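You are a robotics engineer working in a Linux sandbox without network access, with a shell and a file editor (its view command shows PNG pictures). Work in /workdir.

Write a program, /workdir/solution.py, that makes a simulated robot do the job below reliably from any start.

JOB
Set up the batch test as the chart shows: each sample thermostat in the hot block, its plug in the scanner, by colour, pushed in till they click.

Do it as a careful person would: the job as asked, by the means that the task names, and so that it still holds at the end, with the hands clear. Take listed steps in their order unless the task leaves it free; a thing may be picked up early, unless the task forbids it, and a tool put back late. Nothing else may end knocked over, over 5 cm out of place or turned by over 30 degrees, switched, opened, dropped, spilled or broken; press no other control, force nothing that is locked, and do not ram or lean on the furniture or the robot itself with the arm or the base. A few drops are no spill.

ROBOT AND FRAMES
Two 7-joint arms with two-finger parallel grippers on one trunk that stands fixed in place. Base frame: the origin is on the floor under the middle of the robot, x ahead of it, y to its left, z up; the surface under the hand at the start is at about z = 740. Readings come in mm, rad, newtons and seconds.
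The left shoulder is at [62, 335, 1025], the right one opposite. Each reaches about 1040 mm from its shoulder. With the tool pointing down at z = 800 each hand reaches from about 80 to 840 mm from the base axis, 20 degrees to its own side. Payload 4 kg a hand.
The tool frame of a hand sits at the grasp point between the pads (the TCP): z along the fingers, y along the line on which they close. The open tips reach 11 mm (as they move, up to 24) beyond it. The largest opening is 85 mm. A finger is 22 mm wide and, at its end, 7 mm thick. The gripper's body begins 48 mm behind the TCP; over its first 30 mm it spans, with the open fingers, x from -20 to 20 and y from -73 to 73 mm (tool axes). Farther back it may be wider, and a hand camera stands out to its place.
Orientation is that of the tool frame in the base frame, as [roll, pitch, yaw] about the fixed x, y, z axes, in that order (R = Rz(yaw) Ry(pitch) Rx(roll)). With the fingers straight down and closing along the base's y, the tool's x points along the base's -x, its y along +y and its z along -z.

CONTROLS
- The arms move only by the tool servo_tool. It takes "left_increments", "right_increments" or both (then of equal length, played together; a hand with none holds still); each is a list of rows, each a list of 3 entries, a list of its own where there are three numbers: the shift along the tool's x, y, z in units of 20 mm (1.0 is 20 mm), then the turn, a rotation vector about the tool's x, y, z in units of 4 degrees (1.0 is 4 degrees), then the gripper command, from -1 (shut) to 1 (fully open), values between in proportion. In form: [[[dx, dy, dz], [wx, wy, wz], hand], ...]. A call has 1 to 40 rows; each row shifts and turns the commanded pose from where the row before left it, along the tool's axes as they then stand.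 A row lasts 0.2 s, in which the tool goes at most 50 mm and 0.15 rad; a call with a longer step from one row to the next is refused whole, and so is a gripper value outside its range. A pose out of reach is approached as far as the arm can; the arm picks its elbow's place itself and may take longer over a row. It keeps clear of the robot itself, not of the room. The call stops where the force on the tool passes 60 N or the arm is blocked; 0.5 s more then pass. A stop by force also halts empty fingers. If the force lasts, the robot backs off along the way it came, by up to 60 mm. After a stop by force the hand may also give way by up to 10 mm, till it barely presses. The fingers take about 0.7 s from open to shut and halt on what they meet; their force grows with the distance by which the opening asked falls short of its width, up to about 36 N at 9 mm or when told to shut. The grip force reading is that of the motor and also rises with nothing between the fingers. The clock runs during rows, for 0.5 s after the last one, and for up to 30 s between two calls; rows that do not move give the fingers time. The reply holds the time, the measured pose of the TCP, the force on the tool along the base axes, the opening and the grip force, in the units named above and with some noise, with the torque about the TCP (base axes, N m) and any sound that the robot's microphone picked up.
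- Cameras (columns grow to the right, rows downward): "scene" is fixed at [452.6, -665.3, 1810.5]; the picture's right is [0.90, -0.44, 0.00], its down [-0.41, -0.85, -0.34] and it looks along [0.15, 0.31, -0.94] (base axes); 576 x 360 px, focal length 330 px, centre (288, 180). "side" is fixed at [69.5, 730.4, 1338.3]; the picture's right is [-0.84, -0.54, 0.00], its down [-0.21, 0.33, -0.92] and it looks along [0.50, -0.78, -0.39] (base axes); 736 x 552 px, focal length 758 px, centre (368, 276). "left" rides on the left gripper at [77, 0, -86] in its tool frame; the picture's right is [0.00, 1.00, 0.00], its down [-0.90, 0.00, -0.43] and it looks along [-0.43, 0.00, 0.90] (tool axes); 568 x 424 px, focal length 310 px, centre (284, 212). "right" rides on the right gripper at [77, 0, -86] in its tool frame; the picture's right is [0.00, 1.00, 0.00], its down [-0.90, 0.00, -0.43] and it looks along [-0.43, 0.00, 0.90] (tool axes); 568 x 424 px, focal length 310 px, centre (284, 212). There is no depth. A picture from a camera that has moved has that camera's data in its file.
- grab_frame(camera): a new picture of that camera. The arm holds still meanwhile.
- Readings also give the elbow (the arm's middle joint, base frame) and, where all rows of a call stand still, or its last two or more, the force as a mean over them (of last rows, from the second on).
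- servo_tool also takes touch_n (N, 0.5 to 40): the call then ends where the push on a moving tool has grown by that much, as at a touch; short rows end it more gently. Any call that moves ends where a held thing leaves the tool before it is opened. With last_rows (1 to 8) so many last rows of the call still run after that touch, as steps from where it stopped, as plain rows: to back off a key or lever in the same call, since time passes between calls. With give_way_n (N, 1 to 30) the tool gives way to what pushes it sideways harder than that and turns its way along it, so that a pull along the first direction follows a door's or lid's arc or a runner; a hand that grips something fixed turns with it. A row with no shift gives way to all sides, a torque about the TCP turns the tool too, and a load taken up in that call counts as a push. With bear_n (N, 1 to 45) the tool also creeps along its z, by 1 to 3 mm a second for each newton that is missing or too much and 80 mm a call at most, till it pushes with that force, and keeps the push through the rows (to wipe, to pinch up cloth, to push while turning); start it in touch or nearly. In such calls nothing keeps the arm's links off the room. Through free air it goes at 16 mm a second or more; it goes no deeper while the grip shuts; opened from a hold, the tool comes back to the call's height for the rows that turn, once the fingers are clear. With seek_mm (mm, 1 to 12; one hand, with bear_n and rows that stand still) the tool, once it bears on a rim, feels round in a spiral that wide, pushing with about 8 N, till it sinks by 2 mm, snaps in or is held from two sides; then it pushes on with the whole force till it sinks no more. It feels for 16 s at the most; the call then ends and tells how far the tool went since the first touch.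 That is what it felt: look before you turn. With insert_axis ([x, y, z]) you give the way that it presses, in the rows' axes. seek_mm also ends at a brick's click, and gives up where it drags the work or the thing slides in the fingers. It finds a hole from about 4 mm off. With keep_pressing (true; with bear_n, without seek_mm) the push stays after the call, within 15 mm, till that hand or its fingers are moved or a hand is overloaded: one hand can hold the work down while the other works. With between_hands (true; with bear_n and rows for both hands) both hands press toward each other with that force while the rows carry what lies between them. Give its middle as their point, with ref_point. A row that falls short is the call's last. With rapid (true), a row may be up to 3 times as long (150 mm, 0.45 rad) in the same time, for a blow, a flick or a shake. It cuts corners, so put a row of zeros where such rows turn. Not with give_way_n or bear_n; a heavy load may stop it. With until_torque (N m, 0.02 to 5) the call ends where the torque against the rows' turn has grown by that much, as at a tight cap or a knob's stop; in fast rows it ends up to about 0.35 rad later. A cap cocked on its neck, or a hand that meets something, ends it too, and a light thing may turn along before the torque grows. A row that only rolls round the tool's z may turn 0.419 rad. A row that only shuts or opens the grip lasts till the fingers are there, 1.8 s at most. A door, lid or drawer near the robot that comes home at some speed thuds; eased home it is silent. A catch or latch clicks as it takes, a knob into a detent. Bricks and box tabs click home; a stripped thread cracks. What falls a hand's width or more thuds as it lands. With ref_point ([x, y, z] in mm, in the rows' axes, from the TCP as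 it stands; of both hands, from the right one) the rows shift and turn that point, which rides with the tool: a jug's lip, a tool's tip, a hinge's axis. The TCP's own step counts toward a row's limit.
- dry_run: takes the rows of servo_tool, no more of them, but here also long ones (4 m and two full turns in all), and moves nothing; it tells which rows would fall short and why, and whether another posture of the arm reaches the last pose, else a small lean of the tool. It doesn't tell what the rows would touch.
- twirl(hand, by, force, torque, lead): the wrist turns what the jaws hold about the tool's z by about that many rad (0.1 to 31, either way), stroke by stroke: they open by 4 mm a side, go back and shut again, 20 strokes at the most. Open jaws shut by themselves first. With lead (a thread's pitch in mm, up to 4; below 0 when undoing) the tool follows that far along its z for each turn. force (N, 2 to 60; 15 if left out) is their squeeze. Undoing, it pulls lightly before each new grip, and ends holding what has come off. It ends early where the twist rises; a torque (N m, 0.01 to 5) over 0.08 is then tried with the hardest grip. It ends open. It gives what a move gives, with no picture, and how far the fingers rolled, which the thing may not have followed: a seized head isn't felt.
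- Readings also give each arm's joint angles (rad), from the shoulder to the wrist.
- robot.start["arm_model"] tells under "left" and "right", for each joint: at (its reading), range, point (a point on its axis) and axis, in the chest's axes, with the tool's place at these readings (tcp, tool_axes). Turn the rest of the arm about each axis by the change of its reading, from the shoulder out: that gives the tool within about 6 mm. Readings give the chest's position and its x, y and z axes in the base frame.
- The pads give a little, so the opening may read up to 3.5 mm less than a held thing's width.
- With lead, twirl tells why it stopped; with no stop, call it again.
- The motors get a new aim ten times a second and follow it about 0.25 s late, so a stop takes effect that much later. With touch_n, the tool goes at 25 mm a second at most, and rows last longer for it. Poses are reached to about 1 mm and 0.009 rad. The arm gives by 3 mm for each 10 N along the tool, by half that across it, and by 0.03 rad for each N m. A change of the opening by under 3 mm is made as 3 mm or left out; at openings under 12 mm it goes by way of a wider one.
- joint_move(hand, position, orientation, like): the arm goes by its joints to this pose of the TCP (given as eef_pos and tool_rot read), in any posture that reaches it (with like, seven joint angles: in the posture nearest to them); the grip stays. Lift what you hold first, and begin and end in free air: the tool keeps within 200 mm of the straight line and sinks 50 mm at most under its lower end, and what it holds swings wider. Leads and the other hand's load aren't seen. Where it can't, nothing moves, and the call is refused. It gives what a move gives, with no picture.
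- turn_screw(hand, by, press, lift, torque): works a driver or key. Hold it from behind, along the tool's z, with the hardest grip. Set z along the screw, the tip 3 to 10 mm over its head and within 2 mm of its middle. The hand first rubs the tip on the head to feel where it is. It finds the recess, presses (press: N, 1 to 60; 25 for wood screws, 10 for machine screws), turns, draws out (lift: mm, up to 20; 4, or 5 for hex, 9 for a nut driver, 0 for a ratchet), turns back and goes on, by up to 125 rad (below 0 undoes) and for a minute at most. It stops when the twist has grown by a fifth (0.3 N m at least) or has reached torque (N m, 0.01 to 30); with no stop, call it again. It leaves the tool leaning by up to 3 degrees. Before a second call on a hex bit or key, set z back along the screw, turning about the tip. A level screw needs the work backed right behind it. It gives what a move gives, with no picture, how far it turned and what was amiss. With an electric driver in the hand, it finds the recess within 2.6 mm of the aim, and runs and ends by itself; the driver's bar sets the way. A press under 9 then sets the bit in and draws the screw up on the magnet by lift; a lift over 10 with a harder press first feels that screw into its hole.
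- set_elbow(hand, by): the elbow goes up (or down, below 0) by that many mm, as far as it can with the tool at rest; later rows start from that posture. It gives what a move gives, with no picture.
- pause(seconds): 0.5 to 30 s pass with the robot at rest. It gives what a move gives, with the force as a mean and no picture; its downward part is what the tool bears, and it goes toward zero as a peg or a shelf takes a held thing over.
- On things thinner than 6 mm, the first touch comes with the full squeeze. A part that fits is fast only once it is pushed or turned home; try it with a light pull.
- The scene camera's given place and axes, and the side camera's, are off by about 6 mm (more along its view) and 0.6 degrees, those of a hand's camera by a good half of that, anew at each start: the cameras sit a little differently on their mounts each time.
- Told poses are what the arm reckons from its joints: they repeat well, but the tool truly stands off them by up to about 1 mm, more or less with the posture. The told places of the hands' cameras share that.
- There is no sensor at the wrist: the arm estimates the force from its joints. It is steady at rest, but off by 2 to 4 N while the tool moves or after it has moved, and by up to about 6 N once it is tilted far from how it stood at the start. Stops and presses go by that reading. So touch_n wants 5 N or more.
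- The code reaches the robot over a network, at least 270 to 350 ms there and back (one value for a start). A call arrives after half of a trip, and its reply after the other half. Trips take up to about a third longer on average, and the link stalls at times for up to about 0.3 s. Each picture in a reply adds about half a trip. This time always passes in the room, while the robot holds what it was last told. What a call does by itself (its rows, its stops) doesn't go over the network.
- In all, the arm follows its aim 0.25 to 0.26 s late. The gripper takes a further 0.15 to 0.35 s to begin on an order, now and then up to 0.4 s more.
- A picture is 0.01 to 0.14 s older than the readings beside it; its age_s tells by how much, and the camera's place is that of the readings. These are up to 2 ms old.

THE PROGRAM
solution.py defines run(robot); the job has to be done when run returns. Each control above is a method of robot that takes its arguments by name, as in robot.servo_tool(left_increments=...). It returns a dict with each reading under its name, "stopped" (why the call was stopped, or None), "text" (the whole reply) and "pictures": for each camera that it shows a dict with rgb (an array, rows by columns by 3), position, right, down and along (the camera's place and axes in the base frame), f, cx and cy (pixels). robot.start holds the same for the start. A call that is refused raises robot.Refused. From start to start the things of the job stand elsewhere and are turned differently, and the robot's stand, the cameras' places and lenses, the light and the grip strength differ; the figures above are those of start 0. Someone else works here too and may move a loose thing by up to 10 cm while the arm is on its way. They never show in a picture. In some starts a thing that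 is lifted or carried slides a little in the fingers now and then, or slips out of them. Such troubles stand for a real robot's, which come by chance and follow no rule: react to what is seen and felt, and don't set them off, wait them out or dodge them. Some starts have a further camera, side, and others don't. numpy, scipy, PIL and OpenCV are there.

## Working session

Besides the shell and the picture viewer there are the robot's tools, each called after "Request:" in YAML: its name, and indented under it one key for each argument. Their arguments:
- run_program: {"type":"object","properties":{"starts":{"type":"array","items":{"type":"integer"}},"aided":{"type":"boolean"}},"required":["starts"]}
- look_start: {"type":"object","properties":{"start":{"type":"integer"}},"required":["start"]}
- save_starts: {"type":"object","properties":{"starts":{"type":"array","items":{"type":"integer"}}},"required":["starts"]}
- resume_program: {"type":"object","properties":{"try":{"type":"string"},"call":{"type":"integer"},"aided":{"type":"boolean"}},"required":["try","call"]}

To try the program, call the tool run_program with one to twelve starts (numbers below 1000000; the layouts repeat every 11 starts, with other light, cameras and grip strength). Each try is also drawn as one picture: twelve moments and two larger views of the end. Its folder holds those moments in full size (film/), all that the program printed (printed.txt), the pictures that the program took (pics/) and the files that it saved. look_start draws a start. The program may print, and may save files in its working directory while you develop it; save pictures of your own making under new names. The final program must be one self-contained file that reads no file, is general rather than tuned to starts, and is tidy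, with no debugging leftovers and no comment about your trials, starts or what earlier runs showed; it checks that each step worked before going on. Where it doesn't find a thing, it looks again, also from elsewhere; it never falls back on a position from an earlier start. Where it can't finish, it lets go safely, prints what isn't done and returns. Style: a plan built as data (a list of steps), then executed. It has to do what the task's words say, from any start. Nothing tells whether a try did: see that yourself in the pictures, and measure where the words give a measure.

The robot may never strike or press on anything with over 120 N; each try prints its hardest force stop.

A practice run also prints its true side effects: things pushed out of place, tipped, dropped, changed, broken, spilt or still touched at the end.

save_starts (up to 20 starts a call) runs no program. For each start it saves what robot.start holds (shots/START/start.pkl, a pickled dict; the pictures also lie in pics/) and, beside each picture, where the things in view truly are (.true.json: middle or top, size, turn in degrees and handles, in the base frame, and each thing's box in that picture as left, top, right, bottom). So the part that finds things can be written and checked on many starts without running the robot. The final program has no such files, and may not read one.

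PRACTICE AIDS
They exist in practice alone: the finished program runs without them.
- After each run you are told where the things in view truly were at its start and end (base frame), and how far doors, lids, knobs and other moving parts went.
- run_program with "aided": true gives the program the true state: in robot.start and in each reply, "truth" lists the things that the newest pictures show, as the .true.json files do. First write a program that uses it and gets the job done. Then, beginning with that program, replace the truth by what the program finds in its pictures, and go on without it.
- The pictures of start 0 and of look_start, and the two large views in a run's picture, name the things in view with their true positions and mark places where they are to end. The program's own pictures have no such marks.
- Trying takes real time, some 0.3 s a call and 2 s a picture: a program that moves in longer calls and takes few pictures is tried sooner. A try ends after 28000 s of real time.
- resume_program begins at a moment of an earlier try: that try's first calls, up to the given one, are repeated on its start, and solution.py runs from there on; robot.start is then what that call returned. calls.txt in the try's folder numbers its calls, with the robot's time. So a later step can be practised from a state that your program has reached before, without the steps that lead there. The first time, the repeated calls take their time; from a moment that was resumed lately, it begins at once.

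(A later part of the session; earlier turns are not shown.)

View /workdir/v/a.png

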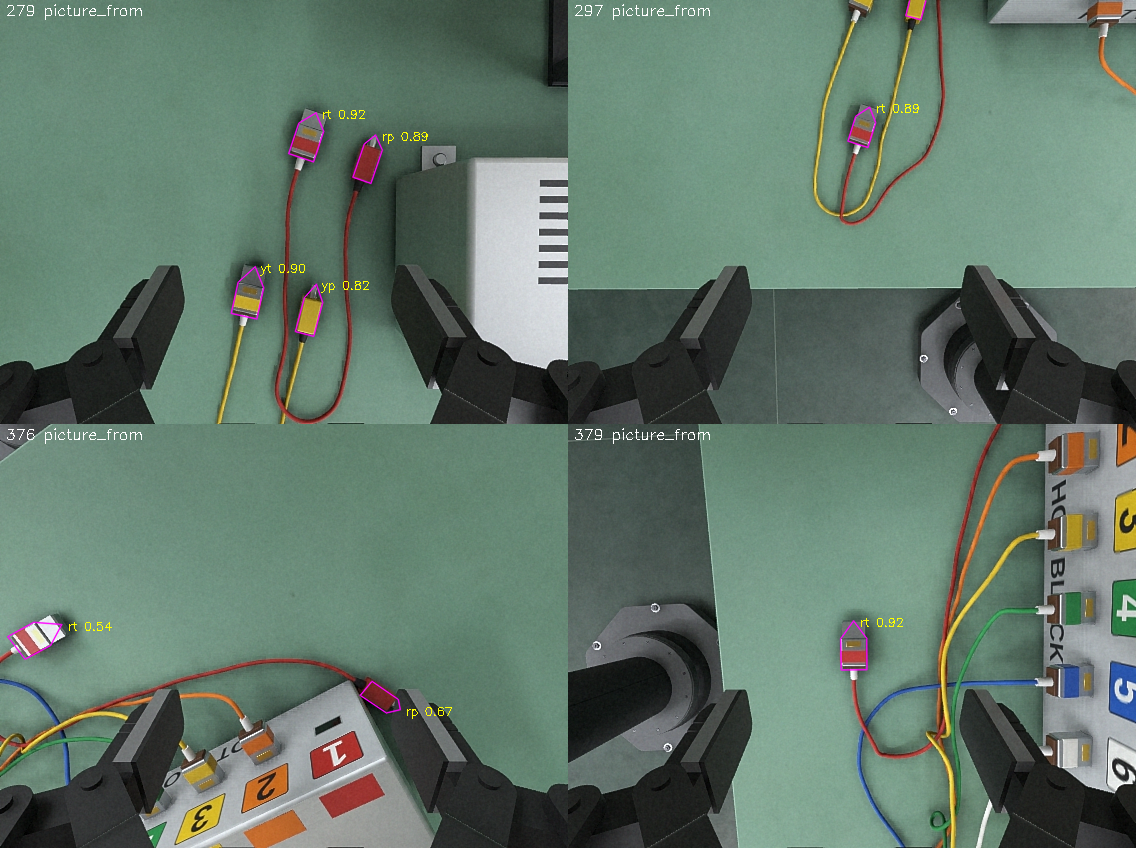

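```bash
cd /workdir && wc -l src/*.py && cat src/p0_head.py src/p3_arm.py
```

```text
  154 src/p0_head.py
  232 src/p1_vision.py
  302 src/p2_ends.py
  126 src/p3_arm.py
  420 src/p4_bench.py
  478 src/p5_job.py
 1712 total
"""Batch test set-up: six sample thermostats into the hot block, their plugs into the scanner.

The job is a list of steps (see make_plan) that run() works through.  Lengths are in mm,
angles in rad.  A frame is a 4 x 4 matrix.  Three kinds of frame are used:
  panel  origin on the bench under the middle of a box's front, x into the box, z up
  end    origin in the middle of the front of a thermostat's or plug's body, x along its nose
  tool   the robot's own tool frame
A point of the "plan view" is the complex number x + iy in the hot block's panel frame.
"""
import functools
import itertools
from collections import namedtuple

import cv2
import numpy as np
from scipy import ndimage, sparse
from scipy.optimize import least_squares, minimize
from scipy.sparse.csgraph import dijkstra
from scipy.spatial.transform import Rotation

# ----------------------------------------------------------------------------- the equipment

COLOURS = ("red", "orange", "yellow", "green", "blue", "white")    # channels 1 to 6 of the chart
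KINDS = ("thermostat", "plug")
NAMES = tuple(itertools.product(COLOURS, KINDS))                   # the twelve ends of the six leads
HANDS = ("left", "right")

Box = namedtuple("Box", "name pitch half_width depth")
BOXES = {"thermostat": Box("hot block", 42.0, 130.0, 112.0),
         "plug": Box("scanner", 38.0, 118.0, 110.0)}
BOX_HEIGHT = 90.0
BOX_SPACING = 280.0        # the scanner stands about this far to the right of the hot block
SOCKET_HEIGHT = 45.0
LABEL_HEIGHT = 71.5
BENCH_HEIGHT = 740.0
BENCH_FRONT = -230.0       # the bench's edges in the hot block's panel frame
BENCH_RIGHT = -680.0
LINK, LINKS = 14.0, 31     # a lead, from the front of one end's body to the other's, as a chain
BOOT = 30.0                # the cord leaves an end this far, or two links, behind the front of its body

Shape = namedtuple("Shape", "length width height nose")
SHAPES = {"thermostat": Shape(22.0, 18.0, 10.0, 12.0), "plug": Shape(24.0, 13.0, 11.0, 10.0)}

# Chromaticity of each paint after dividing the picture by the bench's colour.
TINTS = {"red": (0.32, -0.165, -0.155), "orange": (0.28, -0.07, -0.21), "yellow": (0.2, 0.025, -0.225),
         "green": (-0.075, 0.1, -0.025), "blue": (-0.14, -0.08, 0.22), "grey": (0.02, -0.04, 0.02)}


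def partner(name):
    """The other end of the same lead."""
    return name[0], KINDS[1 - KINDS.index(name[1])]


# ----------------------------------------------------------------------------- geometry

def rot(axis, angle):
    """Rotation matrix about the x (0), y (1) or z (2) axis."""
    c, s = np.cos(angle), np.sin(angle)
    i, j = (axis + 1) % 3, (axis + 2) % 3
    matrix = np.eye(3)
    matrix[i, i], matrix[i, j], matrix[j, i], matrix[j, j] = c, -s, s, c
    return matrix


def frame(position=(0, 0, 0), rotation=np.eye(3)):
    matrix = np.eye(4)
    matrix[:3, :3], matrix[:3, 3] = rotation, position
    return matrix


def level_frame(x, y, z, yaw):
    return frame((x, y, z), rot(2, yaw))


def inverse(pose):
    return frame(-pose[:3, :3].T @ pose[:3, 3], pose[:3, :3].T)


def apply(pose, points):
    return np.asarray(points, float) @ pose[:3, :3].T + pose[:3, 3]


def shifted(pose, offset):
    """The pose moved by an offset along the base axes."""
    return frame(pose[:3, 3] + offset, pose[:3, :3])


def yaw_of(pose):
    return np.arctan2(pose[1, 0], pose[0, 0])


def wrap(angle):
    return (angle + np.pi) % (2 * np.pi) - np.pi


def turn_between(a, b):
    """Rotation vector from pose a to pose b, in a's axes."""
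    return Rotation.from_matrix(a[:3, :3].T @ b[:3, :3]).as_rotvec()


def blend(a, b, share):
    turn = Rotation.from_rotvec(turn_between(a, b) * share).as_matrix()
    return frame(a[:3, 3] + (b[:3, 3] - a[:3, 3]) * share, a[:3, :3] @ turn)


def corners(xs, ys, zs):
    return np.array(list(itertools.product(xs, ys, zs)), float)


def hand_down(yaw, tilt):
    """Fingers down and swung by tilt toward yaw, with the camera on that side, above them."""
    return rot(2, yaw) @ rot(1, -tilt) @ np.diag([1.0, -1.0, -1.0])


def socket_frame(panel, kind, colour):
    """Where an end's frame lies once it is home."""
    return panel @ frame((0, (2.5 - COLOURS.index(colour)) * BOXES[kind].pitch, SOCKET_HEIGHT))


# ----------------------------------------------------------------------------- the gripper's shape

CAMERA_MOUNT = np.array([77.0, 0.0, -86.0])
CAMERA_LOOK = np.array([-0.43, 0.0, 0.903])


def tip_reach(opening):
    """How far the finger tips stand beyond the TCP."""
    return np.sqrt(57.5 ** 2 - (opening / 2 - 5.7) ** 2) - 33.0


def finger_parts(opening):
    """Both fingers as convex parts; each is two rectangles (half width, y from, y to, z)."""
    gap, tip = opening / 2, tip_reach(opening)
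    knuckle = 66.0 + (opening - 30.0) * 0.06
    parts = [((11, gap, gap + 7.5, tip), (11, gap, gap + 7.5, tip - 38)),
             ((8, gap + 6, gap + 12, tip - 2), (8, gap + 6, gap + 16, tip - 36)),
             ((13.5, gap + 1, gap + 20, tip - 37), (13.5, gap + 1, gap + 33, tip - 54)),
             ((19.5, gap + 1, gap + 15, tip - 42), (19.5, 6, 22, -78)),
             ((11, gap + 18, gap + 33, tip - 54), (11, knuckle - 16, knuckle, -72))]
    return [np.vstack([corners((-x, x), (side * y0, side * y1), (z,)) for x, y0, y1, z in part])
            for part in parts for side in (1, -1)]


@functools.lru_cache(maxsize=None)
def hand_points(opening):
    """Points along the edges of the fingers, the gripper's body, the cameras and the wrist."""
    parts = finger_parts(opening) + [corners((-38, 38), (-38, 38), (-78, -150)),
                                     corners((40, 102), (-20, 20), (-68, -125)),
                                     corners((-48, 95), (-48, 48), (-135, -200)),
                                     corners((-48, 48), (-48, 48), (-200, -340))]
    a, b = np.triu_indices(8, 1)
    return np.vstack([part[a] + (part[b] - part[a]) * share for part in parts for share in np.linspace(0, 1, 5)])


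# ----------------------------------------------------------------------------- the arms

SHOULDERS = {"left": np.array([60.0, 330.0, 1025.0]), "right": np.array([60.0, -330.0, 1025.0])}
UPPER_ARM, FOREARM, WRIST_TO_TCP = 420.8, 314.4, 309.5
JOINT_SIGNS = {"left": np.array([-1, 1, 1, 1, 1, 1, 1]), "right": np.array([1, 1, -1, 1, -1, 1, -1])}
JOINT_LIMITS = np.array([3.05, 2.2, 3.05, 2.53, 3.05, 2.04, 3.05])
FULL_OPENING = 85.0


def postures(hand, pose):
    """The postures that reach a pose with the elbow high and room to spare, as (strain, joint angles)."""
    reach = pose[:3, 3] - WRIST_TO_TCP * pose[:3, 2] - SHOULDERS[hand]
    distance = np.linalg.norm(reach)
    if not 280 < distance < UPPER_ARM + FOREARM - 9 or np.hypot(*reach[:2]) < 180:
        return
    toward = reach / distance
    side = np.array([-toward[1], toward[0], 0]) / np.hypot(*toward[:2])
    along = (UPPER_ARM ** 2 - FOREARM ** 2 + distance ** 2) / (2 * distance)
    for swivel in (0, 0.3, -0.3, 0.6, -0.6, 0.9, -0.9):
        outward = np.cross(toward, side) * np.cos(swivel) + side * np.sin(swivel)
        upper = along * toward + np.sqrt(UPPER_ARM ** 2 - along ** 2) * outward
        turned, angles = np.eye(3), []
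        for link in (upper / UPPER_ARM, (reach - upper) / FOREARM, pose[:3, 2]):
            x, y, z = turned.T @ link
            angles += [np.arctan2(y, x), np.arctan2(np.hypot(x, y), z)]
            turned = turned @ rot(2, angles[-2]) @ rot(1, angles[-1])
        angles = np.append(angles, np.arctan2(*(turned.T @ -pose[:3, 0])[1::-1]))
        for joints in (angles, wrap(angles * [1, 1, 1, 1, 1, -1, 1] + [0, 0, 0, 0, np.pi, 0, np.pi])):
            if np.all(np.abs(joints) < JOINT_LIMITS - 0.1):
                yield 2 * swivel ** 2 + joints[4] ** 2 + 0.3 * joints[6] ** 2, JOINT_SIGNS[hand] * joints


def between(poses, step, turn):
    """The way from the first pose through the others, in steps no longer than given."""
    way = []
    for a, b in zip(poses, poses[1:]):
        count = max(np.linalg.norm(b[:3, 3] - a[:3, 3]) / step, np.linalg.norm(turn_between(a, b)) / turn, 1)
        way += [blend(a, b, share) for share in np.linspace(0, 1, int(np.ceil(count)) + 1)[1:]]
    return way


def in_reach(hand, poses):
    """Whether the hand reaches these poses and the way between them."""
    return (all(any(postures(hand, pose)) for pose in poses)
            and all(any(postures(hand, pose)) for pose in between(poses, 120, 0.6)))


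class Trouble(Exception):
    """A step did not work out; the text tells what was seen or felt."""


class Arm:
    """One arm: its latest readings, the pose it was last told, and its moves."""

    def __init__(self, robot, hand):
        self.robot, self.hand = robot, hand
        self.grip, self.clicked = 1.0, False
        self.read(robot.start)
        self.aim = self.pose

    def read(self, reply):
        hand = self.hand
        if f"{hand}_eef_pos" in reply:
            self.pose = frame(reply[f"{hand}_eef_pos"], Rotation.from_euler("xyz", reply[f"{hand}_tool_rot"]).as_matrix())
            self.force, self.opening = np.array(reply[f"{hand}_wrist_force"]), reply[f"{hand}_opening"]
        self.clicked |= any(word in str(reply.get("heard")) for word in ("snap", "click"))
        return reply

    def rows(self, way):
        return [[(a[:3, :3].T @ (b[:3, 3] - a[:3, 3]) / 20).tolist(), (np.degrees(turn_between(a, b)) / 4).tolist(), self.grip]
                for a, b in zip([self.aim] + way, way)]

    def move(self, *poses, step=45.0, turn=0.14, loaded=False, **options):
        """Go through the poses.  Returns why the arm stopped short, or None."""
        way = between([self.aim, *poses], step, turn)
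        for first in range(0, len(way), 40):
            part = way[first:first + 40]
            reply = self.read(self.robot.servo_tool(**{f"{self.hand}_increments": self.rows(part)}, **options))
            if reply["stopped"]:
                self.aim = self.pose
                return reply["stopped"]
            self.aim = part[-1]
        if not loaded:
            miss = np.linalg.norm(self.pose[:3, 3] - self.aim[:3, 3]) + 100 * np.linalg.norm(turn_between(self.pose, self.aim))
            self.aim = blend(self.aim, self.pose, 1.0 if miss > 6 else 0.3)
            if miss > 20:
                return "the hand fell short"
        return None

    def can_follow(self, poses):
        """Ask the robot whether the hand could go through these poses."""
        reply = self.robot.dry_run(**{f"{self.hand}_increments": self.rows(between([self.aim, *poses], 400, 1.0))})
        return "every row is in reach" in reply["text"]

    def swing_to(self, pose):
        """Go to a pose by the joints, into the posture with the elbow high."""
        _, like = min(postures(self.hand, pose), key=lambda entry: entry[0], default=(0, np.zeros(7)))
        try:
            reply = self.read(self.robot.joint_move(
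                hand=self.hand, position=pose[:3, 3].tolist(), like=like.tolist(),
                orientation=Rotation.from_matrix(pose[:3, :3]).as_euler("xyz").tolist()))
        except self.robot.Refused as refusal:
            raise Trouble(f"the {self.hand} arm cannot get there: {refusal}") from refusal
        self.aim = self.pose
        if reply["stopped"]:
            raise Trouble(f"the {self.hand} arm {reply['stopped']}")

    def seek(self, direction):
        """Bear along a direction, feeling round for a hole, and push on once it is found."""
        self.read(self.robot.servo_tool(**{f"{self.hand}_increments": self.rows([self.aim] * 3)}, bear_n=25, seek_mm=5,
                                        insert_axis=(self.aim[:3, :3].T @ direction).tolist()))
        self.aim = self.pose

    def ask_opening(self, opening):
        """Set the opening for the moves to come."""
        self.grip = float(np.clip(2 * opening / FULL_OPENING - 1, -1, 1))

    def set_opening(self, opening):
        self.ask_opening(opening)
        self.move(self.aim, loaded=True)

    def picture(self):
        reply = self.read(self.robot.grab_frame(camera=self.hand))
        return Picture(reply["pictures"][self.hand], self.pose, self.opening)
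```

```bash
cd /workdir && cat src/p4_bench.py
```

```text
# ----------------------------------------------------------------------------- what is known of the bench

HOVER = 85.0               # height of the last look above a grasp
CARRY_HEIGHTS = (62.0, 130.0)
SHIFT_HEIGHT = 18.0
APPROACH_GAP = 7.0         # between a nose and the panel before it is pushed in
SLACK_SPAN = 320.0         # a cord whose two boots are nearer together than this hangs slack
PATIENCE = 11.0            # the highest cost of a grip that is tried before the end is brought to a better place
PIVOT = 14.0               # an end gripped askew turns about a point this far behind the front of its body

# The fingers shut at tool, from opening to width; what they then hold has the frame held.
Grip = namedtuple("Grip", "cost tool opening width held")
# That frame is led through poses, after which the lead is expected to lie along chain.
Route = namedtuple("Route", "cost poses chain")
# The action is "take_home", "shift" (to a better place, by the body) or "draw" (the same, by the cord).
Move = namedtuple("Move", "action hand name grip route")


def block_distance(points, low, high):
    """Distance of each point from a block that lies along the axes."""
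    return np.linalg.norm(np.maximum(np.maximum(np.subtract(low, points), np.subtract(points, high)), 0), axis=-1)


def end_outline(kind):
    """Points on the body, nose and boot of an end."""
    shape = SHAPES[kind]
    body = corners(np.linspace(-shape.length, 0, 6), np.linspace(-0.5, 0.5, 4) * shape.width,
                   np.array([-0.3, 0.5]) * shape.height)
    nose = corners((shape.nose / 2, shape.nose), np.array([-1, 0, 1]) * (8 if kind == "thermostat" else 2), (2,))
    return np.vstack([body, nose, corners((-shape.length - 4, -shape.length - 8), (-2, 2), (2,))])


OUTLINES = {kind: end_outline(kind) for kind in KINDS}


def fingers_at(pose, front, bottom, tilt, width):
    """The tool's pose with the fingers shut to a width about a level frame's x axis.

    Their foremost corners lie at x = front, their lowest ones at z = bottom."""
    rotation = hand_down(yaw_of(pose), tilt)
    tips = apply(pose, (front - 11 * np.cos(tilt), 0, bottom + 11 * np.sin(tilt)))
    return frame(tips - tip_reach(width) * rotation[:, 2], rotation)


def carried(grip, poses):
    """The tool's poses that bring what it holds to these poses."""
    return [pose @ inverse(grip.held) @ grip.tool for pose in poses]


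class Bench:
    """Where the boxes, the ends and the cords were last seen."""

    def __init__(self, hot_block):
        self.panels = both_panels(hot_block)
        self.ends, self.plugged, self.courses = {}, set(), {}
        self.beneath = {name: set() for name in NAMES}         # the cords that an end is known to lie on top of
        self.cells = np.where(np.vectorize(off_boxes)(PLAN_VIEW) == PLAN_VIEW, UNSEEN, BARE)

    def place(self, point, z=0.0, yaw=0.0):
        """A level frame at a point of the plan view."""
        return self.panels["thermostat"] @ level_frame(point.real, point.imag, z, yaw)

    def point(self, pose, ahead=0.0):
        """A frame's origin, or a point on its x axis, in the plan view."""
        return complex(*apply(inverse(self.panels["thermostat"]) @ pose, (ahead, 0, 0))[:2])

    def heading(self, pose):
        return yaw_of(inverse(self.panels["thermostat"]) @ pose)

    def socket(self, name):
        return socket_frame(self.panels[name[1]], name[1], name[0])

    def pose_of(self, name):
        """Where an end is, or None if that is not known."""
        return self.socket(name) if name in self.plugged else self.ends[name].pose if name in self.ends else None

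    def note(self, picture):
        """Take in a picture; returns the loose ends that it shows well, by name."""
        solids = [box_corners(self.panels[kind], kind, 1.0) for kind in KINDS]
        solids += [end_corners(self.socket(name), name[1]) for name in self.plugged]
        scene = Scene(picture, self.panels["thermostat"], solids)
        found = scene.find_ends([name for name in NAMES if name not in self.plugged])
        found = {name: end for name, end in found.items() if self.room(end.pose[None, :3, 3]) > 0}
        for name, end in list(self.ends.items()):
            if scene.shows(end_corners(end.pose, name[1]), picture.focal):
                del self.ends[name]
        plain = {name: end for name, end in found.items() if scene.shows(end_corners(end.pose, name[1]), picture.focal)}
        for name, end in found.items():
            if end.score + 0.25 * (name in plain) > self.ends.get(name, end._replace(score=0)).score:
                self.ends[name] = end
        for name, end in plain.items():
            self.beneath[name] = {colour for colour in COLOURS if not scene.lies_over(colour, end)}
        seen, cells = scene.cords([*found.values(), *self.ends.values()])
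        self.cells[seen] = cells[seen]
        self.cells[(cells == BARE) & (inland(PLAN_VIEW) < 0)] = UNSEEN
        self.courses.clear()
        return plain

    def foresee(self, name, chain):
        """Take a lead to lie along a chain that begins at the named end, until a picture tells better."""
        index = COLOURS.index(name[0])
        self.cells[self.cells == index] = BARE
        self.cells.flat[cell_at(evenly(chain[2:-2], 600))] = index
        for colours in self.beneath.values():
            colours.discard(name[0])
        for one, points in ((name, chain), (partner(name), chain[::-1])):
            pose = self.pose_of(one)
            if one not in self.plugged and (pose is None or abs(self.point(pose) - points[0]) > 10):
                self.ends[one], self.beneath[one] = self.end_along(one, points), set(COLOURS)
        self.courses.clear()

    def end_along(self, name, chain):
        """The end that a chain begins with, as a guess."""
        return End(name, self.place(chain[0], SHAPES[name[1]].height / 2, np.angle(chain[0] - chain[2])), 0.0)

    def course(self, name):
        """A lead's chain from the named end on, and the colours of the cords that lie across it."""
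        if name not in self.courses:
            first, last = sorted((name, partner(name)), key=lambda one: (one not in self.plugged, one not in self.ends))
            start, goal = self.pose_of(first), self.pose_of(last)
            path = follow_cord(self.cells, name[0], self.point(start, -BOOT - 3),
                               None if goal is None else self.point(goal, -BOOT - 3))
            cord = ndimage.uniform_filter1d(path, 5, mode="nearest")
            if goal is None and inland(cord[-1]) < 10 < inland(cord[0]):         # the rest hangs over the edge
                cord = cord[:np.flatnonzero(inland(cord) > 10)[-1] + 1]
                rest = max(LINK * (LINKS - 5) - length_of(cord), 10)
                cord = np.append(cord, cord[-1] - rest * (1 if cord[-1].real < BENCH_FRONT + 15 else 1j))
            cord = evenly(cord, LINKS - 4)
            front = cord[-1] + BOOT * np.exp(1j * np.angle(cord[-1] - cord[-3])) if goal is None else self.point(goal)
            chain = np.concatenate([evenly([self.point(start), cord[0]], 3)[:2], cord, evenly([cord[-1], front], 3)[1:]])
            gaps = path[~np.isin(self.cells.flat[cell_at(path)], (COLOURS.index(name[0]), UNSEEN))]
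            across = {colour for colour in set(COLOURS) - {name[0]} if np.sum(distances(self.cords([colour]), gaps) < 8) > 9}
            self.courses[first], self.courses[last] = (chain, across), (chain[::-1], across)
        return self.courses[name]

    def cords(self, colours):
        """The points of the plan view that have a cord of one of these colours on them."""
        return PLAN_VIEW[np.isin(self.cells, [COLOURS.index(colour) for colour in colours])]

    def middles(self, colour):
        """The middles of the loose ends that are not of this colour."""
        return np.array([self.point(end.pose, -8) for name, end in self.ends.items() if name[0] != colour])

    def room(self, points):
        """How far the nearest of these points is from a box, the chart or an end that is plugged in."""
        least = np.inf
        for kind, box in BOXES.items():
            local = apply(inverse(self.panels[kind]), points)
            least = min(least, block_distance(local, (0, -box.half_width, 0), (box.depth, box.half_width, BOX_HEIGHT)).min())
            low = local[(local[:, 2] < BOX_HEIGHT) & (local[:, 0] > -70)]
            for name in self.plugged if len(low) else ():
                if name[1] == kind:
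                    y, half = socket_frame(np.eye(4), kind, name[0])[1, 3], SHAPES[kind].width / 2
                    least = min(least, block_distance(low, (-BOOT - 2, y - half, 35), (0, y + half, SOCKET_HEIGHT + 6)).min())
        local = apply(inverse(self.panels["thermostat"]), points)
        local[:, 0] -= 0.45 * np.maximum(local[:, 2] - 100, 0)
        return min(least, block_distance(local, (125, -375, 0), (500, 95, 380)).min())

    def hand_room(self, tools, opening):
        """The least room of the hand in these poses."""
        return min(self.room(apply(tool, hand_points(round(opening)))) for tool in tools)

    def in_sight(self, tool, points):
        """Whether nothing fixed stands between the camera of a hand and these points."""
        camera = apply(tool, CAMERA_MOUNT)
        return self.room(np.vstack([points + (camera - points) * share for share in np.linspace(0.05, 1, 30)])) > 1.5


# ----------------------------------------------------------------------------- choosing moves

class Planner(Bench):
    """Works out how to take each end, which way to carry it, and what that would do to the others."""

    def things_near(self, point, name, by_cord):
        """Points, with weights, on the cords and loose ends round a point, but for what is to be gripped."""
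        parts = [(apply(end.pose, OUTLINES[other[1]]), 2.0) for other, end in self.ends.items()
                 if (other != name or by_cord) and abs(self.point(end.pose) - point) < 90]
        for colour in set(COLOURS) - {name[0] if by_cord else None}:
            cord = self.cords([colour])
            cord = cord[np.abs(cord - point) < 70]
            heights = np.full(len(cord), 3.2)
            for other in self.plugged:         # a cord sinks to the bench only some way from its socket
                if other[0] == colour:
                    heights = np.maximum(heights, SOCKET_HEIGHT - 0.4 * np.abs(cord - self.point(self.socket(other), -BOOT)))
            parts.append((apply(self.panels["thermostat"], np.column_stack([cord.real, cord.imag, heights])), 0.25))
        return np.vstack([points for points, _ in parts]), np.concatenate([np.full(len(points), weight) for points, weight in parts])

    @staticmethod
    def clutter(things, grip):
        """How much of these things the fingers would meet as they come down and shut."""
        points, weights = things
        x, y, z = apply(inverse(grip.tool), points).T
        depth = tip_reach(grip.opening) - z
        lean = np.maximum(depth, 0) * np.hypot(*grip.tool[:2, 2]) / -grip.tool[2, 2]
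        return weights[(x > -12.5) & (x < 12.5 + lean) & (depth > -0.6)
                       & (np.abs(y) > grip.width / 2 - 2) & (np.abs(y) < grip.opening / 2 + 11 + 0.4 * depth)].sum()

    def ranked(self, grips, things):
        """Those of some grips that keep the hand off the boxes, with the clutter added to their cost, best first."""
        grips = [grip._replace(cost=grip.cost + self.clutter(things, grip)) for grip in grips
                 if self.hand_room([grip.tool], grip.opening) > 4]
        return sorted(grips, key=lambda grip: grip.cost)

    def covered(self, end):
        """Whether another lead's cord may lie over an end's body."""
        for colour in set(COLOURS) - {end.name[0]} - self.beneath[end.name]:
            local = (self.cords([colour]) - self.point(end.pose, -13)) * np.exp(-1j * self.heading(end.pose))
            sides = local.imag[(np.abs(local.real) < 16) & (np.abs(local.imag) < 18)]
            if min(np.sum(sides > 6), np.sum(sides < -6)) > 3:
                return True
        return False

    def grips(self, end):
        """Ways to take an end across its body, from behind, so that it can be plugged in."""
        shape, covered, options = SHAPES[end.name[1]], self.covered(end), []
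        for swing, tilt, gap in itertools.product((0, 20, -20, 40, -40), range(15, 50, 5), (7, 4)):
            held = end.pose @ level_frame(-PIVOT, 0, 0, np.radians(swing)) @ frame((PIVOT, 0, 0))
            opening = 2 * (np.abs(apply(inverse(held) @ end.pose, OUTLINES[end.name[1]])[:, 1]).max() + gap)
            for rise in (0.8, 4.0) if tilt <= 25 and not swing else (0.8,):        # the higher grip passes over cords on the bench
                tool = fingers_at(held, -3, rise - shape.height / 2, np.radians(tilt), shape.width)
                cost = abs(tilt - 20) / 5 + (swing != 0) * (4 + abs(swing) / 12) + (7 - gap) / 2 + (rise > 1) * 1.5
                if swing == 0 or tilt <= 35:
                    options.append(Grip(cost + 12 * covered, tool, opening, shape.width, held))
        return self.ranked(options, self.things_near(self.point(end.pose), end.name, False))

    def shifting_grips(self, end):
        """Ways to take an end only to move it: across from either side, or from its nose to its back."""
        shape, options = SHAPES[end.name[1]], []
        for (x, swing), tilt, gap in itertools.product(((0, 0), (-shape.length, np.pi)), (12, 25, 35, 45, 55), (7, 4)):
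            tool = fingers_at(end.pose @ level_frame(x, 0, 0, swing), -3, 0.8 - shape.height / 2, np.radians(tilt), shape.width)
            options.append(Grip(tilt / 25 + (7 - gap) / 2, tool, shape.width + 2 * gap, shape.width, end.pose))
        length = shape.nose + shape.length
        for side, (tilt, front) in itertools.product((1, -1), ((12, 9), (12, 4), (25, 8), (35, 9))):
            middle = end.pose @ level_frame(shape.nose - length / 2, 0, 0, side * np.pi / 2)
            tool = fingers_at(middle, front, 0.8 - shape.height / 2, np.radians(tilt), length)
            options.append(Grip(tilt / 25 + (9 - front) / 10, tool, length + 16, length, end.pose))
        return self.ranked(options, self.things_near(self.point(end.pose), end.name, False))

    def pinches(self, name, chain, link):
        """Ways to pinch a lead's cord at a point of its chain."""
        along, options = np.angle(chain[link - 1] - chain[link + 1]), []
        for swing, flip, tilt in itertools.product((0, 25, -25, 50, -50), (0, 180), (10, 25, 40)):
            held = self.place(chain[link], 0, along + np.radians(swing + flip))
            cost = abs(swing) / 20 + tilt / 25 + abs(self.heading(held)) / 2
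            options.append(Grip(cost, fingers_at(held, 17, -1.5, np.radians(tilt), 0), 24 + abs(swing) / 5, 0, held))
        return self.ranked(options, self.things_near(chain[link], name, True))

    def crowding(self, colour, chain):
        """How ill the end that a chain begins with would lie for being taken, from 0 upward."""
        middle = (chain[0] + chain[1]) / 2
        return (3 * ramp(self.room(self.place(middle, 10)[None, :3, 3]), 85, 15) ** 2 + max(60 - inland(middle), 0) / 20
                + ramp(nearest(middle, self.middles(colour)), 55, 25) + 0.7 * ramp(nearest(middle, chain[6:]), 35, 12)
                + ramp(nearest(middle, self.cords(set(COLOURS) - {colour})), 40, 12))

    def disturbance(self, colour, shapes, heights):
        """How much a part of a lead that is dragged through these shapes would upset the loose things."""
        moving = np.abs(np.diff(shapes, axis=0)) > 3
        grounded = np.arange(shapes.shape[1]) * LINK >= 1.2 * np.reshape(heights, (-1, 1))
        swept = shapes[1:][moving & grounded]
        cost = sum(ramp(nearest(middle, swept), 18, 8) + ramp(nearest(middle, shapes[-1]), 32, 12)
                   for middle in self.middles(colour))
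        trail = shapes[1:, -1][moving[:, -1]]
        return (cost + ramp(nearest(trail, self.middles(colour)), 35, 15)
                + 0.7 * ramp(nearest(trail, self.cords(set(COLOURS) - {colour})), 14, 4))

    def route(self, name, poses):
        """What comes of leading a loose end through these poses, to rest at the last one."""
        colour, start, chain = name[0], self.ends[name].pose, self.course(name)[0]
        way, anchored = between([start] + poses, 15, 0.4), partner(name) in self.plugged
        shapes = drag(chain[2:], [self.point(step, -BOOT) for step in way], anchored)
        cost = self.disturbance(colour, shapes, [step[2, 3] - start[2, 3] for step in way])
        after = np.concatenate([[self.point(poses[-1]), self.point(poses[-1], -BOOT / 2)], shapes[-1]])
        if anchored:
            anchor = apply(self.socket(partner(name)), (-BOOT, 0, 0))
            spans = [np.linalg.norm(apply(step, (-BOOT, 0, 0)) - anchor) for step in way]
            return Route(cost + (max(spans + [SLACK_SPAN]) - max(spans[0], SLACK_SPAN)) / 8, poses, after)
        trailed = abs(after[-1] - chain[-1])
        cost += 0.7 * ramp(nearest(after[-1], after[:-7]), 32, 12)
        return Route(cost + ramp(trailed, 10, 40) * (0.3 + self.crowding(colour, after[::-1])) + trailed / 300, poses, after)

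    def reaches(self, hand, grip, poses):
        """Whether a hand can come down for a grip and lead what it holds through these poses."""
        return in_reach(hand, [shifted(grip.tool, (0, 0, HOVER + 40)), grip.tool] + carried(grip, poses))

    # ------------------------------------------------------------------ taking an end home

    def ways_home(self, name, pose):
        """Ways of an end from the bench, along a lane in front of the boxes, into its socket, as (cost, poses)."""
        start, yaw, socket = self.point(pose), self.heading(pose), self.socket(name)
        goal, middle = self.point(socket), -BOX_SPACING / 2
        outward = 20 * np.sign(start.imag - middle) * (abs(start.imag - middle) > 270)
        lanes = (-120, -75, -170) if abs(start.imag - goal.imag) > 150 else (-70, -110)
        for lane, height in itertools.product(lanes, CARRY_HEIGHTS):
            poses = [self.place(start, CARRY_HEIGHTS[0], yaw)]
            if start.real > -60 or abs(start.imag - goal.imag) > 150:
                aside = complex(lane, start.imag + (outward if start.real > -40 else 0.35 * (goal - start).imag))
                poses += [self.place((3 * start + aside) / 4, height, yaw), self.place(aside, height, yaw)]
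            poses += [self.place(goal + lane, height), self.place(goal - 50, CARRY_HEIGHTS[0]), socket]
            doubles_back = start.real > 0          # low over its own cord, it would throw a loop in it
            yield 0.05 * lanes.index(lane) + 0.2 * (doubles_back != (height > CARRY_HEIGHTS[0])), poses

    def routes_home(self, name):
        """The routes home of a loose end, the one that does least harm first."""
        routes = [(cost, self.route(name, poses)) for cost, poses in self.ways_home(name, self.ends[name].pose)]
        return sorted((route._replace(cost=route.cost + cost) for cost, route in routes), key=lambda route: route.cost)

    def move_home(self, name, hands):
        """The best way to carry a loose end to its socket, or None."""
        beyond = self.socket(name) @ frame((12, 0, 0))
        options = itertools.product(self.grips(self.ends[name]), self.routes_home(name), hands)
        for grip, route, hand in sorted(options, key=lambda o: o[0].cost + 6 * o[1].cost + 2 * hands.index(o[2])):
            if self.reaches(hand, grip, route.poses + [beyond]):
                return Move("take_home", hand, name, grip, route)
        return None

    def within_grasp(self, end, hands):
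        """Whether a hand could take an end square from where it lies, and bring it home."""
        for hand, tilt, (_, poses) in itertools.product(hands, (15, 25, 35), self.ways_home(end.name, end.pose)):
            grip = Grip(0, fingers_at(end.pose, -3, -4, np.radians(tilt), 18), 32, 18, end.pose)
            if self.hand_room([grip.tool], grip.opening) > 12 and self.reaches(hand, grip, poses):
                return True
        return False

    # ------------------------------------------------------------------ bringing an end to a better place

    def first_feasible(self, action, name, hands, options):
        """The first of these (route, grips) that a hand can do, by choice one that leaves the end within grasp."""
        promising = (option for option in options if self.within_grasp(self.end_along(name, option[0].chain), hands))
        for route, grips in itertools.chain(promising, options):
            for grip, hand in itertools.product(grips, hands):
                if (self.reaches(hand, grip, route.poses)
                        and self.hand_room(between(carried(grip, route.poses), 30, 0.3), grip.opening) > 4):
                    return Move(action, hand, name, grip, route)
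        return None

    def move_by_body(self, name, hands):
        """The best way to lift an end a little and lay it where a hand can take it properly, or None."""
        end, chain = self.ends[name], self.course(name)[0]
        grips = [grip for grip in self.shifting_grips(end) if grip.cost < 12 and any(self.reaches(hand, grip, []) for hand in hands)]
        if not grips or self.covered(end):
            return None
        start, z, routes = self.point(end.pose, -PIVOT), SHAPES[name[1]].height / 2, []
        for distance, direction, turn in itertools.product((30, 55, 80, 110), range(0, 360, 30), (0, 35, -35)):
            goal = start + distance * np.exp(1j * np.radians(direction))
            down = self.place(goal, z + 2.5, self.heading(end.pose) + np.radians(turn)) @ frame((PIVOT, 0, 0))
            if inland(goal) > 30 and self.room(end_corners(down, name[1])) > 20:
                route = self.route(name, [shifted(end.pose, (0, 0, SHIFT_HEIGHT)), shifted(down, (0, 0, SHIFT_HEIGHT)), down])
                after = route.chain
                slack = max(abs(chain[2] - chain[8]) - abs(after[2] - chain[8]), 0)          # it would lie in a loop
                kink = abs(np.angle((after[0] - after[2]) / (after[2] - after[6])))
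                cost = distance / 100 + slack / 40 + kink / 2 + 1.5 * self.crowding(name[0], after)
                routes.append(route._replace(cost=route.cost + cost))
        return self.first_feasible("shift", name, hands, [(route, grips) for route in sorted(routes, key=lambda route: route.cost)])

    def pulls(self, name, grip, link):
        """Routes for a pinched link of a lead's chain that let the named end trail to a free place."""
        colour, (chain, across), anchored = name[0], self.course(name), partner(name) in self.plugged
        tether = length_of(chain[link:-2]) - 15 if anchored else np.inf
        for x, y in itertools.product((-70, -105, -140, -175), range(-200, 201, 50)):
            goal = complex(x, chain[link].imag + y)
            way = evenly([chain[link], goal], int(abs(goal - chain[link]) / 15) + 2)[1:]
            ahead, behind = drag(chain[link::-1], way, False), drag(chain[link:], way, anchored)
            after = np.concatenate([ahead[-1, ::-1], behind[-1, 1:]])
            if abs(after[0] - chain[0]) > 35 and abs(goal - chain[-3]) < tether and inland(goal) > 50 and goal.imag < 440:
                cost = len(way) / 25 + link / 20 + abs(np.angle(after[0] - after[2])) / 4 + 1.5 * self.crowding(colour, after)
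                cost += self.disturbance(colour, ahead, 0) + self.disturbance(colour, behind, 0)
                cost += ramp(abs(after[-1] - chain[-1]), 10, 40) * self.crowding(colour, after[::-1])
                cost += sum((6 if other in across else 0.5) * ramp(nearest(way, self.cords([other])), 25, 12)
                            for other in set(COLOURS) - {colour})
                turn = wrap(2 * (np.angle(after[link - 3] - goal) - self.heading(grip.held))) / 2      # along the trailing cord
                yaw = self.heading(grip.held) + np.clip(turn, -0.8, 0.8)
                poses = [shifted(grip.held, (0, 0, SHIFT_HEIGHT)), self.place(goal, SHIFT_HEIGHT, yaw), self.place(way[-2:][0], 3, yaw)]
                yield Route(cost + grip.cost / 5, poses, after)

    def move_by_cord(self, name, hands):
        """The best way to draw an end by its cord to where a hand can take it, or None."""
        chain, cord, options = self.course(name)[0], self.cords([name[0]]), []
        for link in range(4, LINKS - 8):
            strays = cord[distances(cord, evenly(chain[link - 4:link + 5], 60)) > 7]          # a loop would catch a finger
            if inland(chain[link]) > 15 and nearest(chain[link], cord) < 3 and np.sum(np.abs(strays - chain[link]) < 32) < 6:
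                grips = (grip for grip in self.pinches(name, chain, link) if any(self.reaches(hand, grip, []) for hand in hands))
                for grip in itertools.islice(grips, 1):
                    options += [(route, [grip]) for route in self.pulls(name, grip, link) if grip.cost < 8]
        return self.first_feasible("draw", name, hands, sorted(options, key=lambda option: option[0].cost)[:100])

    # ------------------------------------------------------------------ what to do next

    def next_move(self, name, hands, tried):
        """The move for an end, given the actions tried on it so far: home if it lies well, else to a better place."""
        if name not in self.ends:
            return None if self.pose_of(partner(name)) is None else self.move_by_cord(name, hands)
        home = self.move_home(name, hands)
        patience = PATIENCE + 5 * (tried.count("shift") + tried.count("draw") - tried.count("take_home"))
        if home is not None and home.grip.cost <= patience:
            return home
        if tried.count("shift") > 2 * tried.count("draw") + 1:
            return self.move_by_cord(name, hands) or self.move_by_body(name, hands) or home
        return self.move_by_body(name, hands) or self.move_by_cord(name, hands) or home

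    def untimeliness(self, colour):
        """How ill it suits to take up a lead while the other loose ones lie where they do."""
        names = [name for name in self.ends if name[0] == colour]
        if not names:
            return 20.0
        chain, across = self.course(names[0])
        others = {other: self.point(end.pose, -10) for other, end in self.ends.items() if other[0] != colour}
        on_top = {other[0] for other, middle in others.items() if other[0] in across or nearest(middle, evenly(chain, 150)) < 9}
        sockets = np.array([self.point(self.socket((colour, kind))) for kind in KINDS])
        overhung = sum(ramp(nearest(middle, np.subtract.outer(sockets, (20, 45, 70))), 75, 25) for middle in others.values())
        in_front = np.mean((chain.real < 0) & (np.abs(chain.imag + BOX_SPACING / 2) < BOX_SPACING))
        return 3 * len(on_top) + overhung - 8 * in_front + min(self.routes_home(name)[0].cost for name in names)

    def awkwardness(self, name, hands):
        """How ill it suits to begin a lead with this end."""
        if name not in self.ends:
            return -1.0            # it has to be hauled in while the other end is still free
        home = self.move_home(name, hands)
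        return self.routes_home(name)[0].cost + (1.5 if home is None else min(home.grip.cost, 20) / 20)
```

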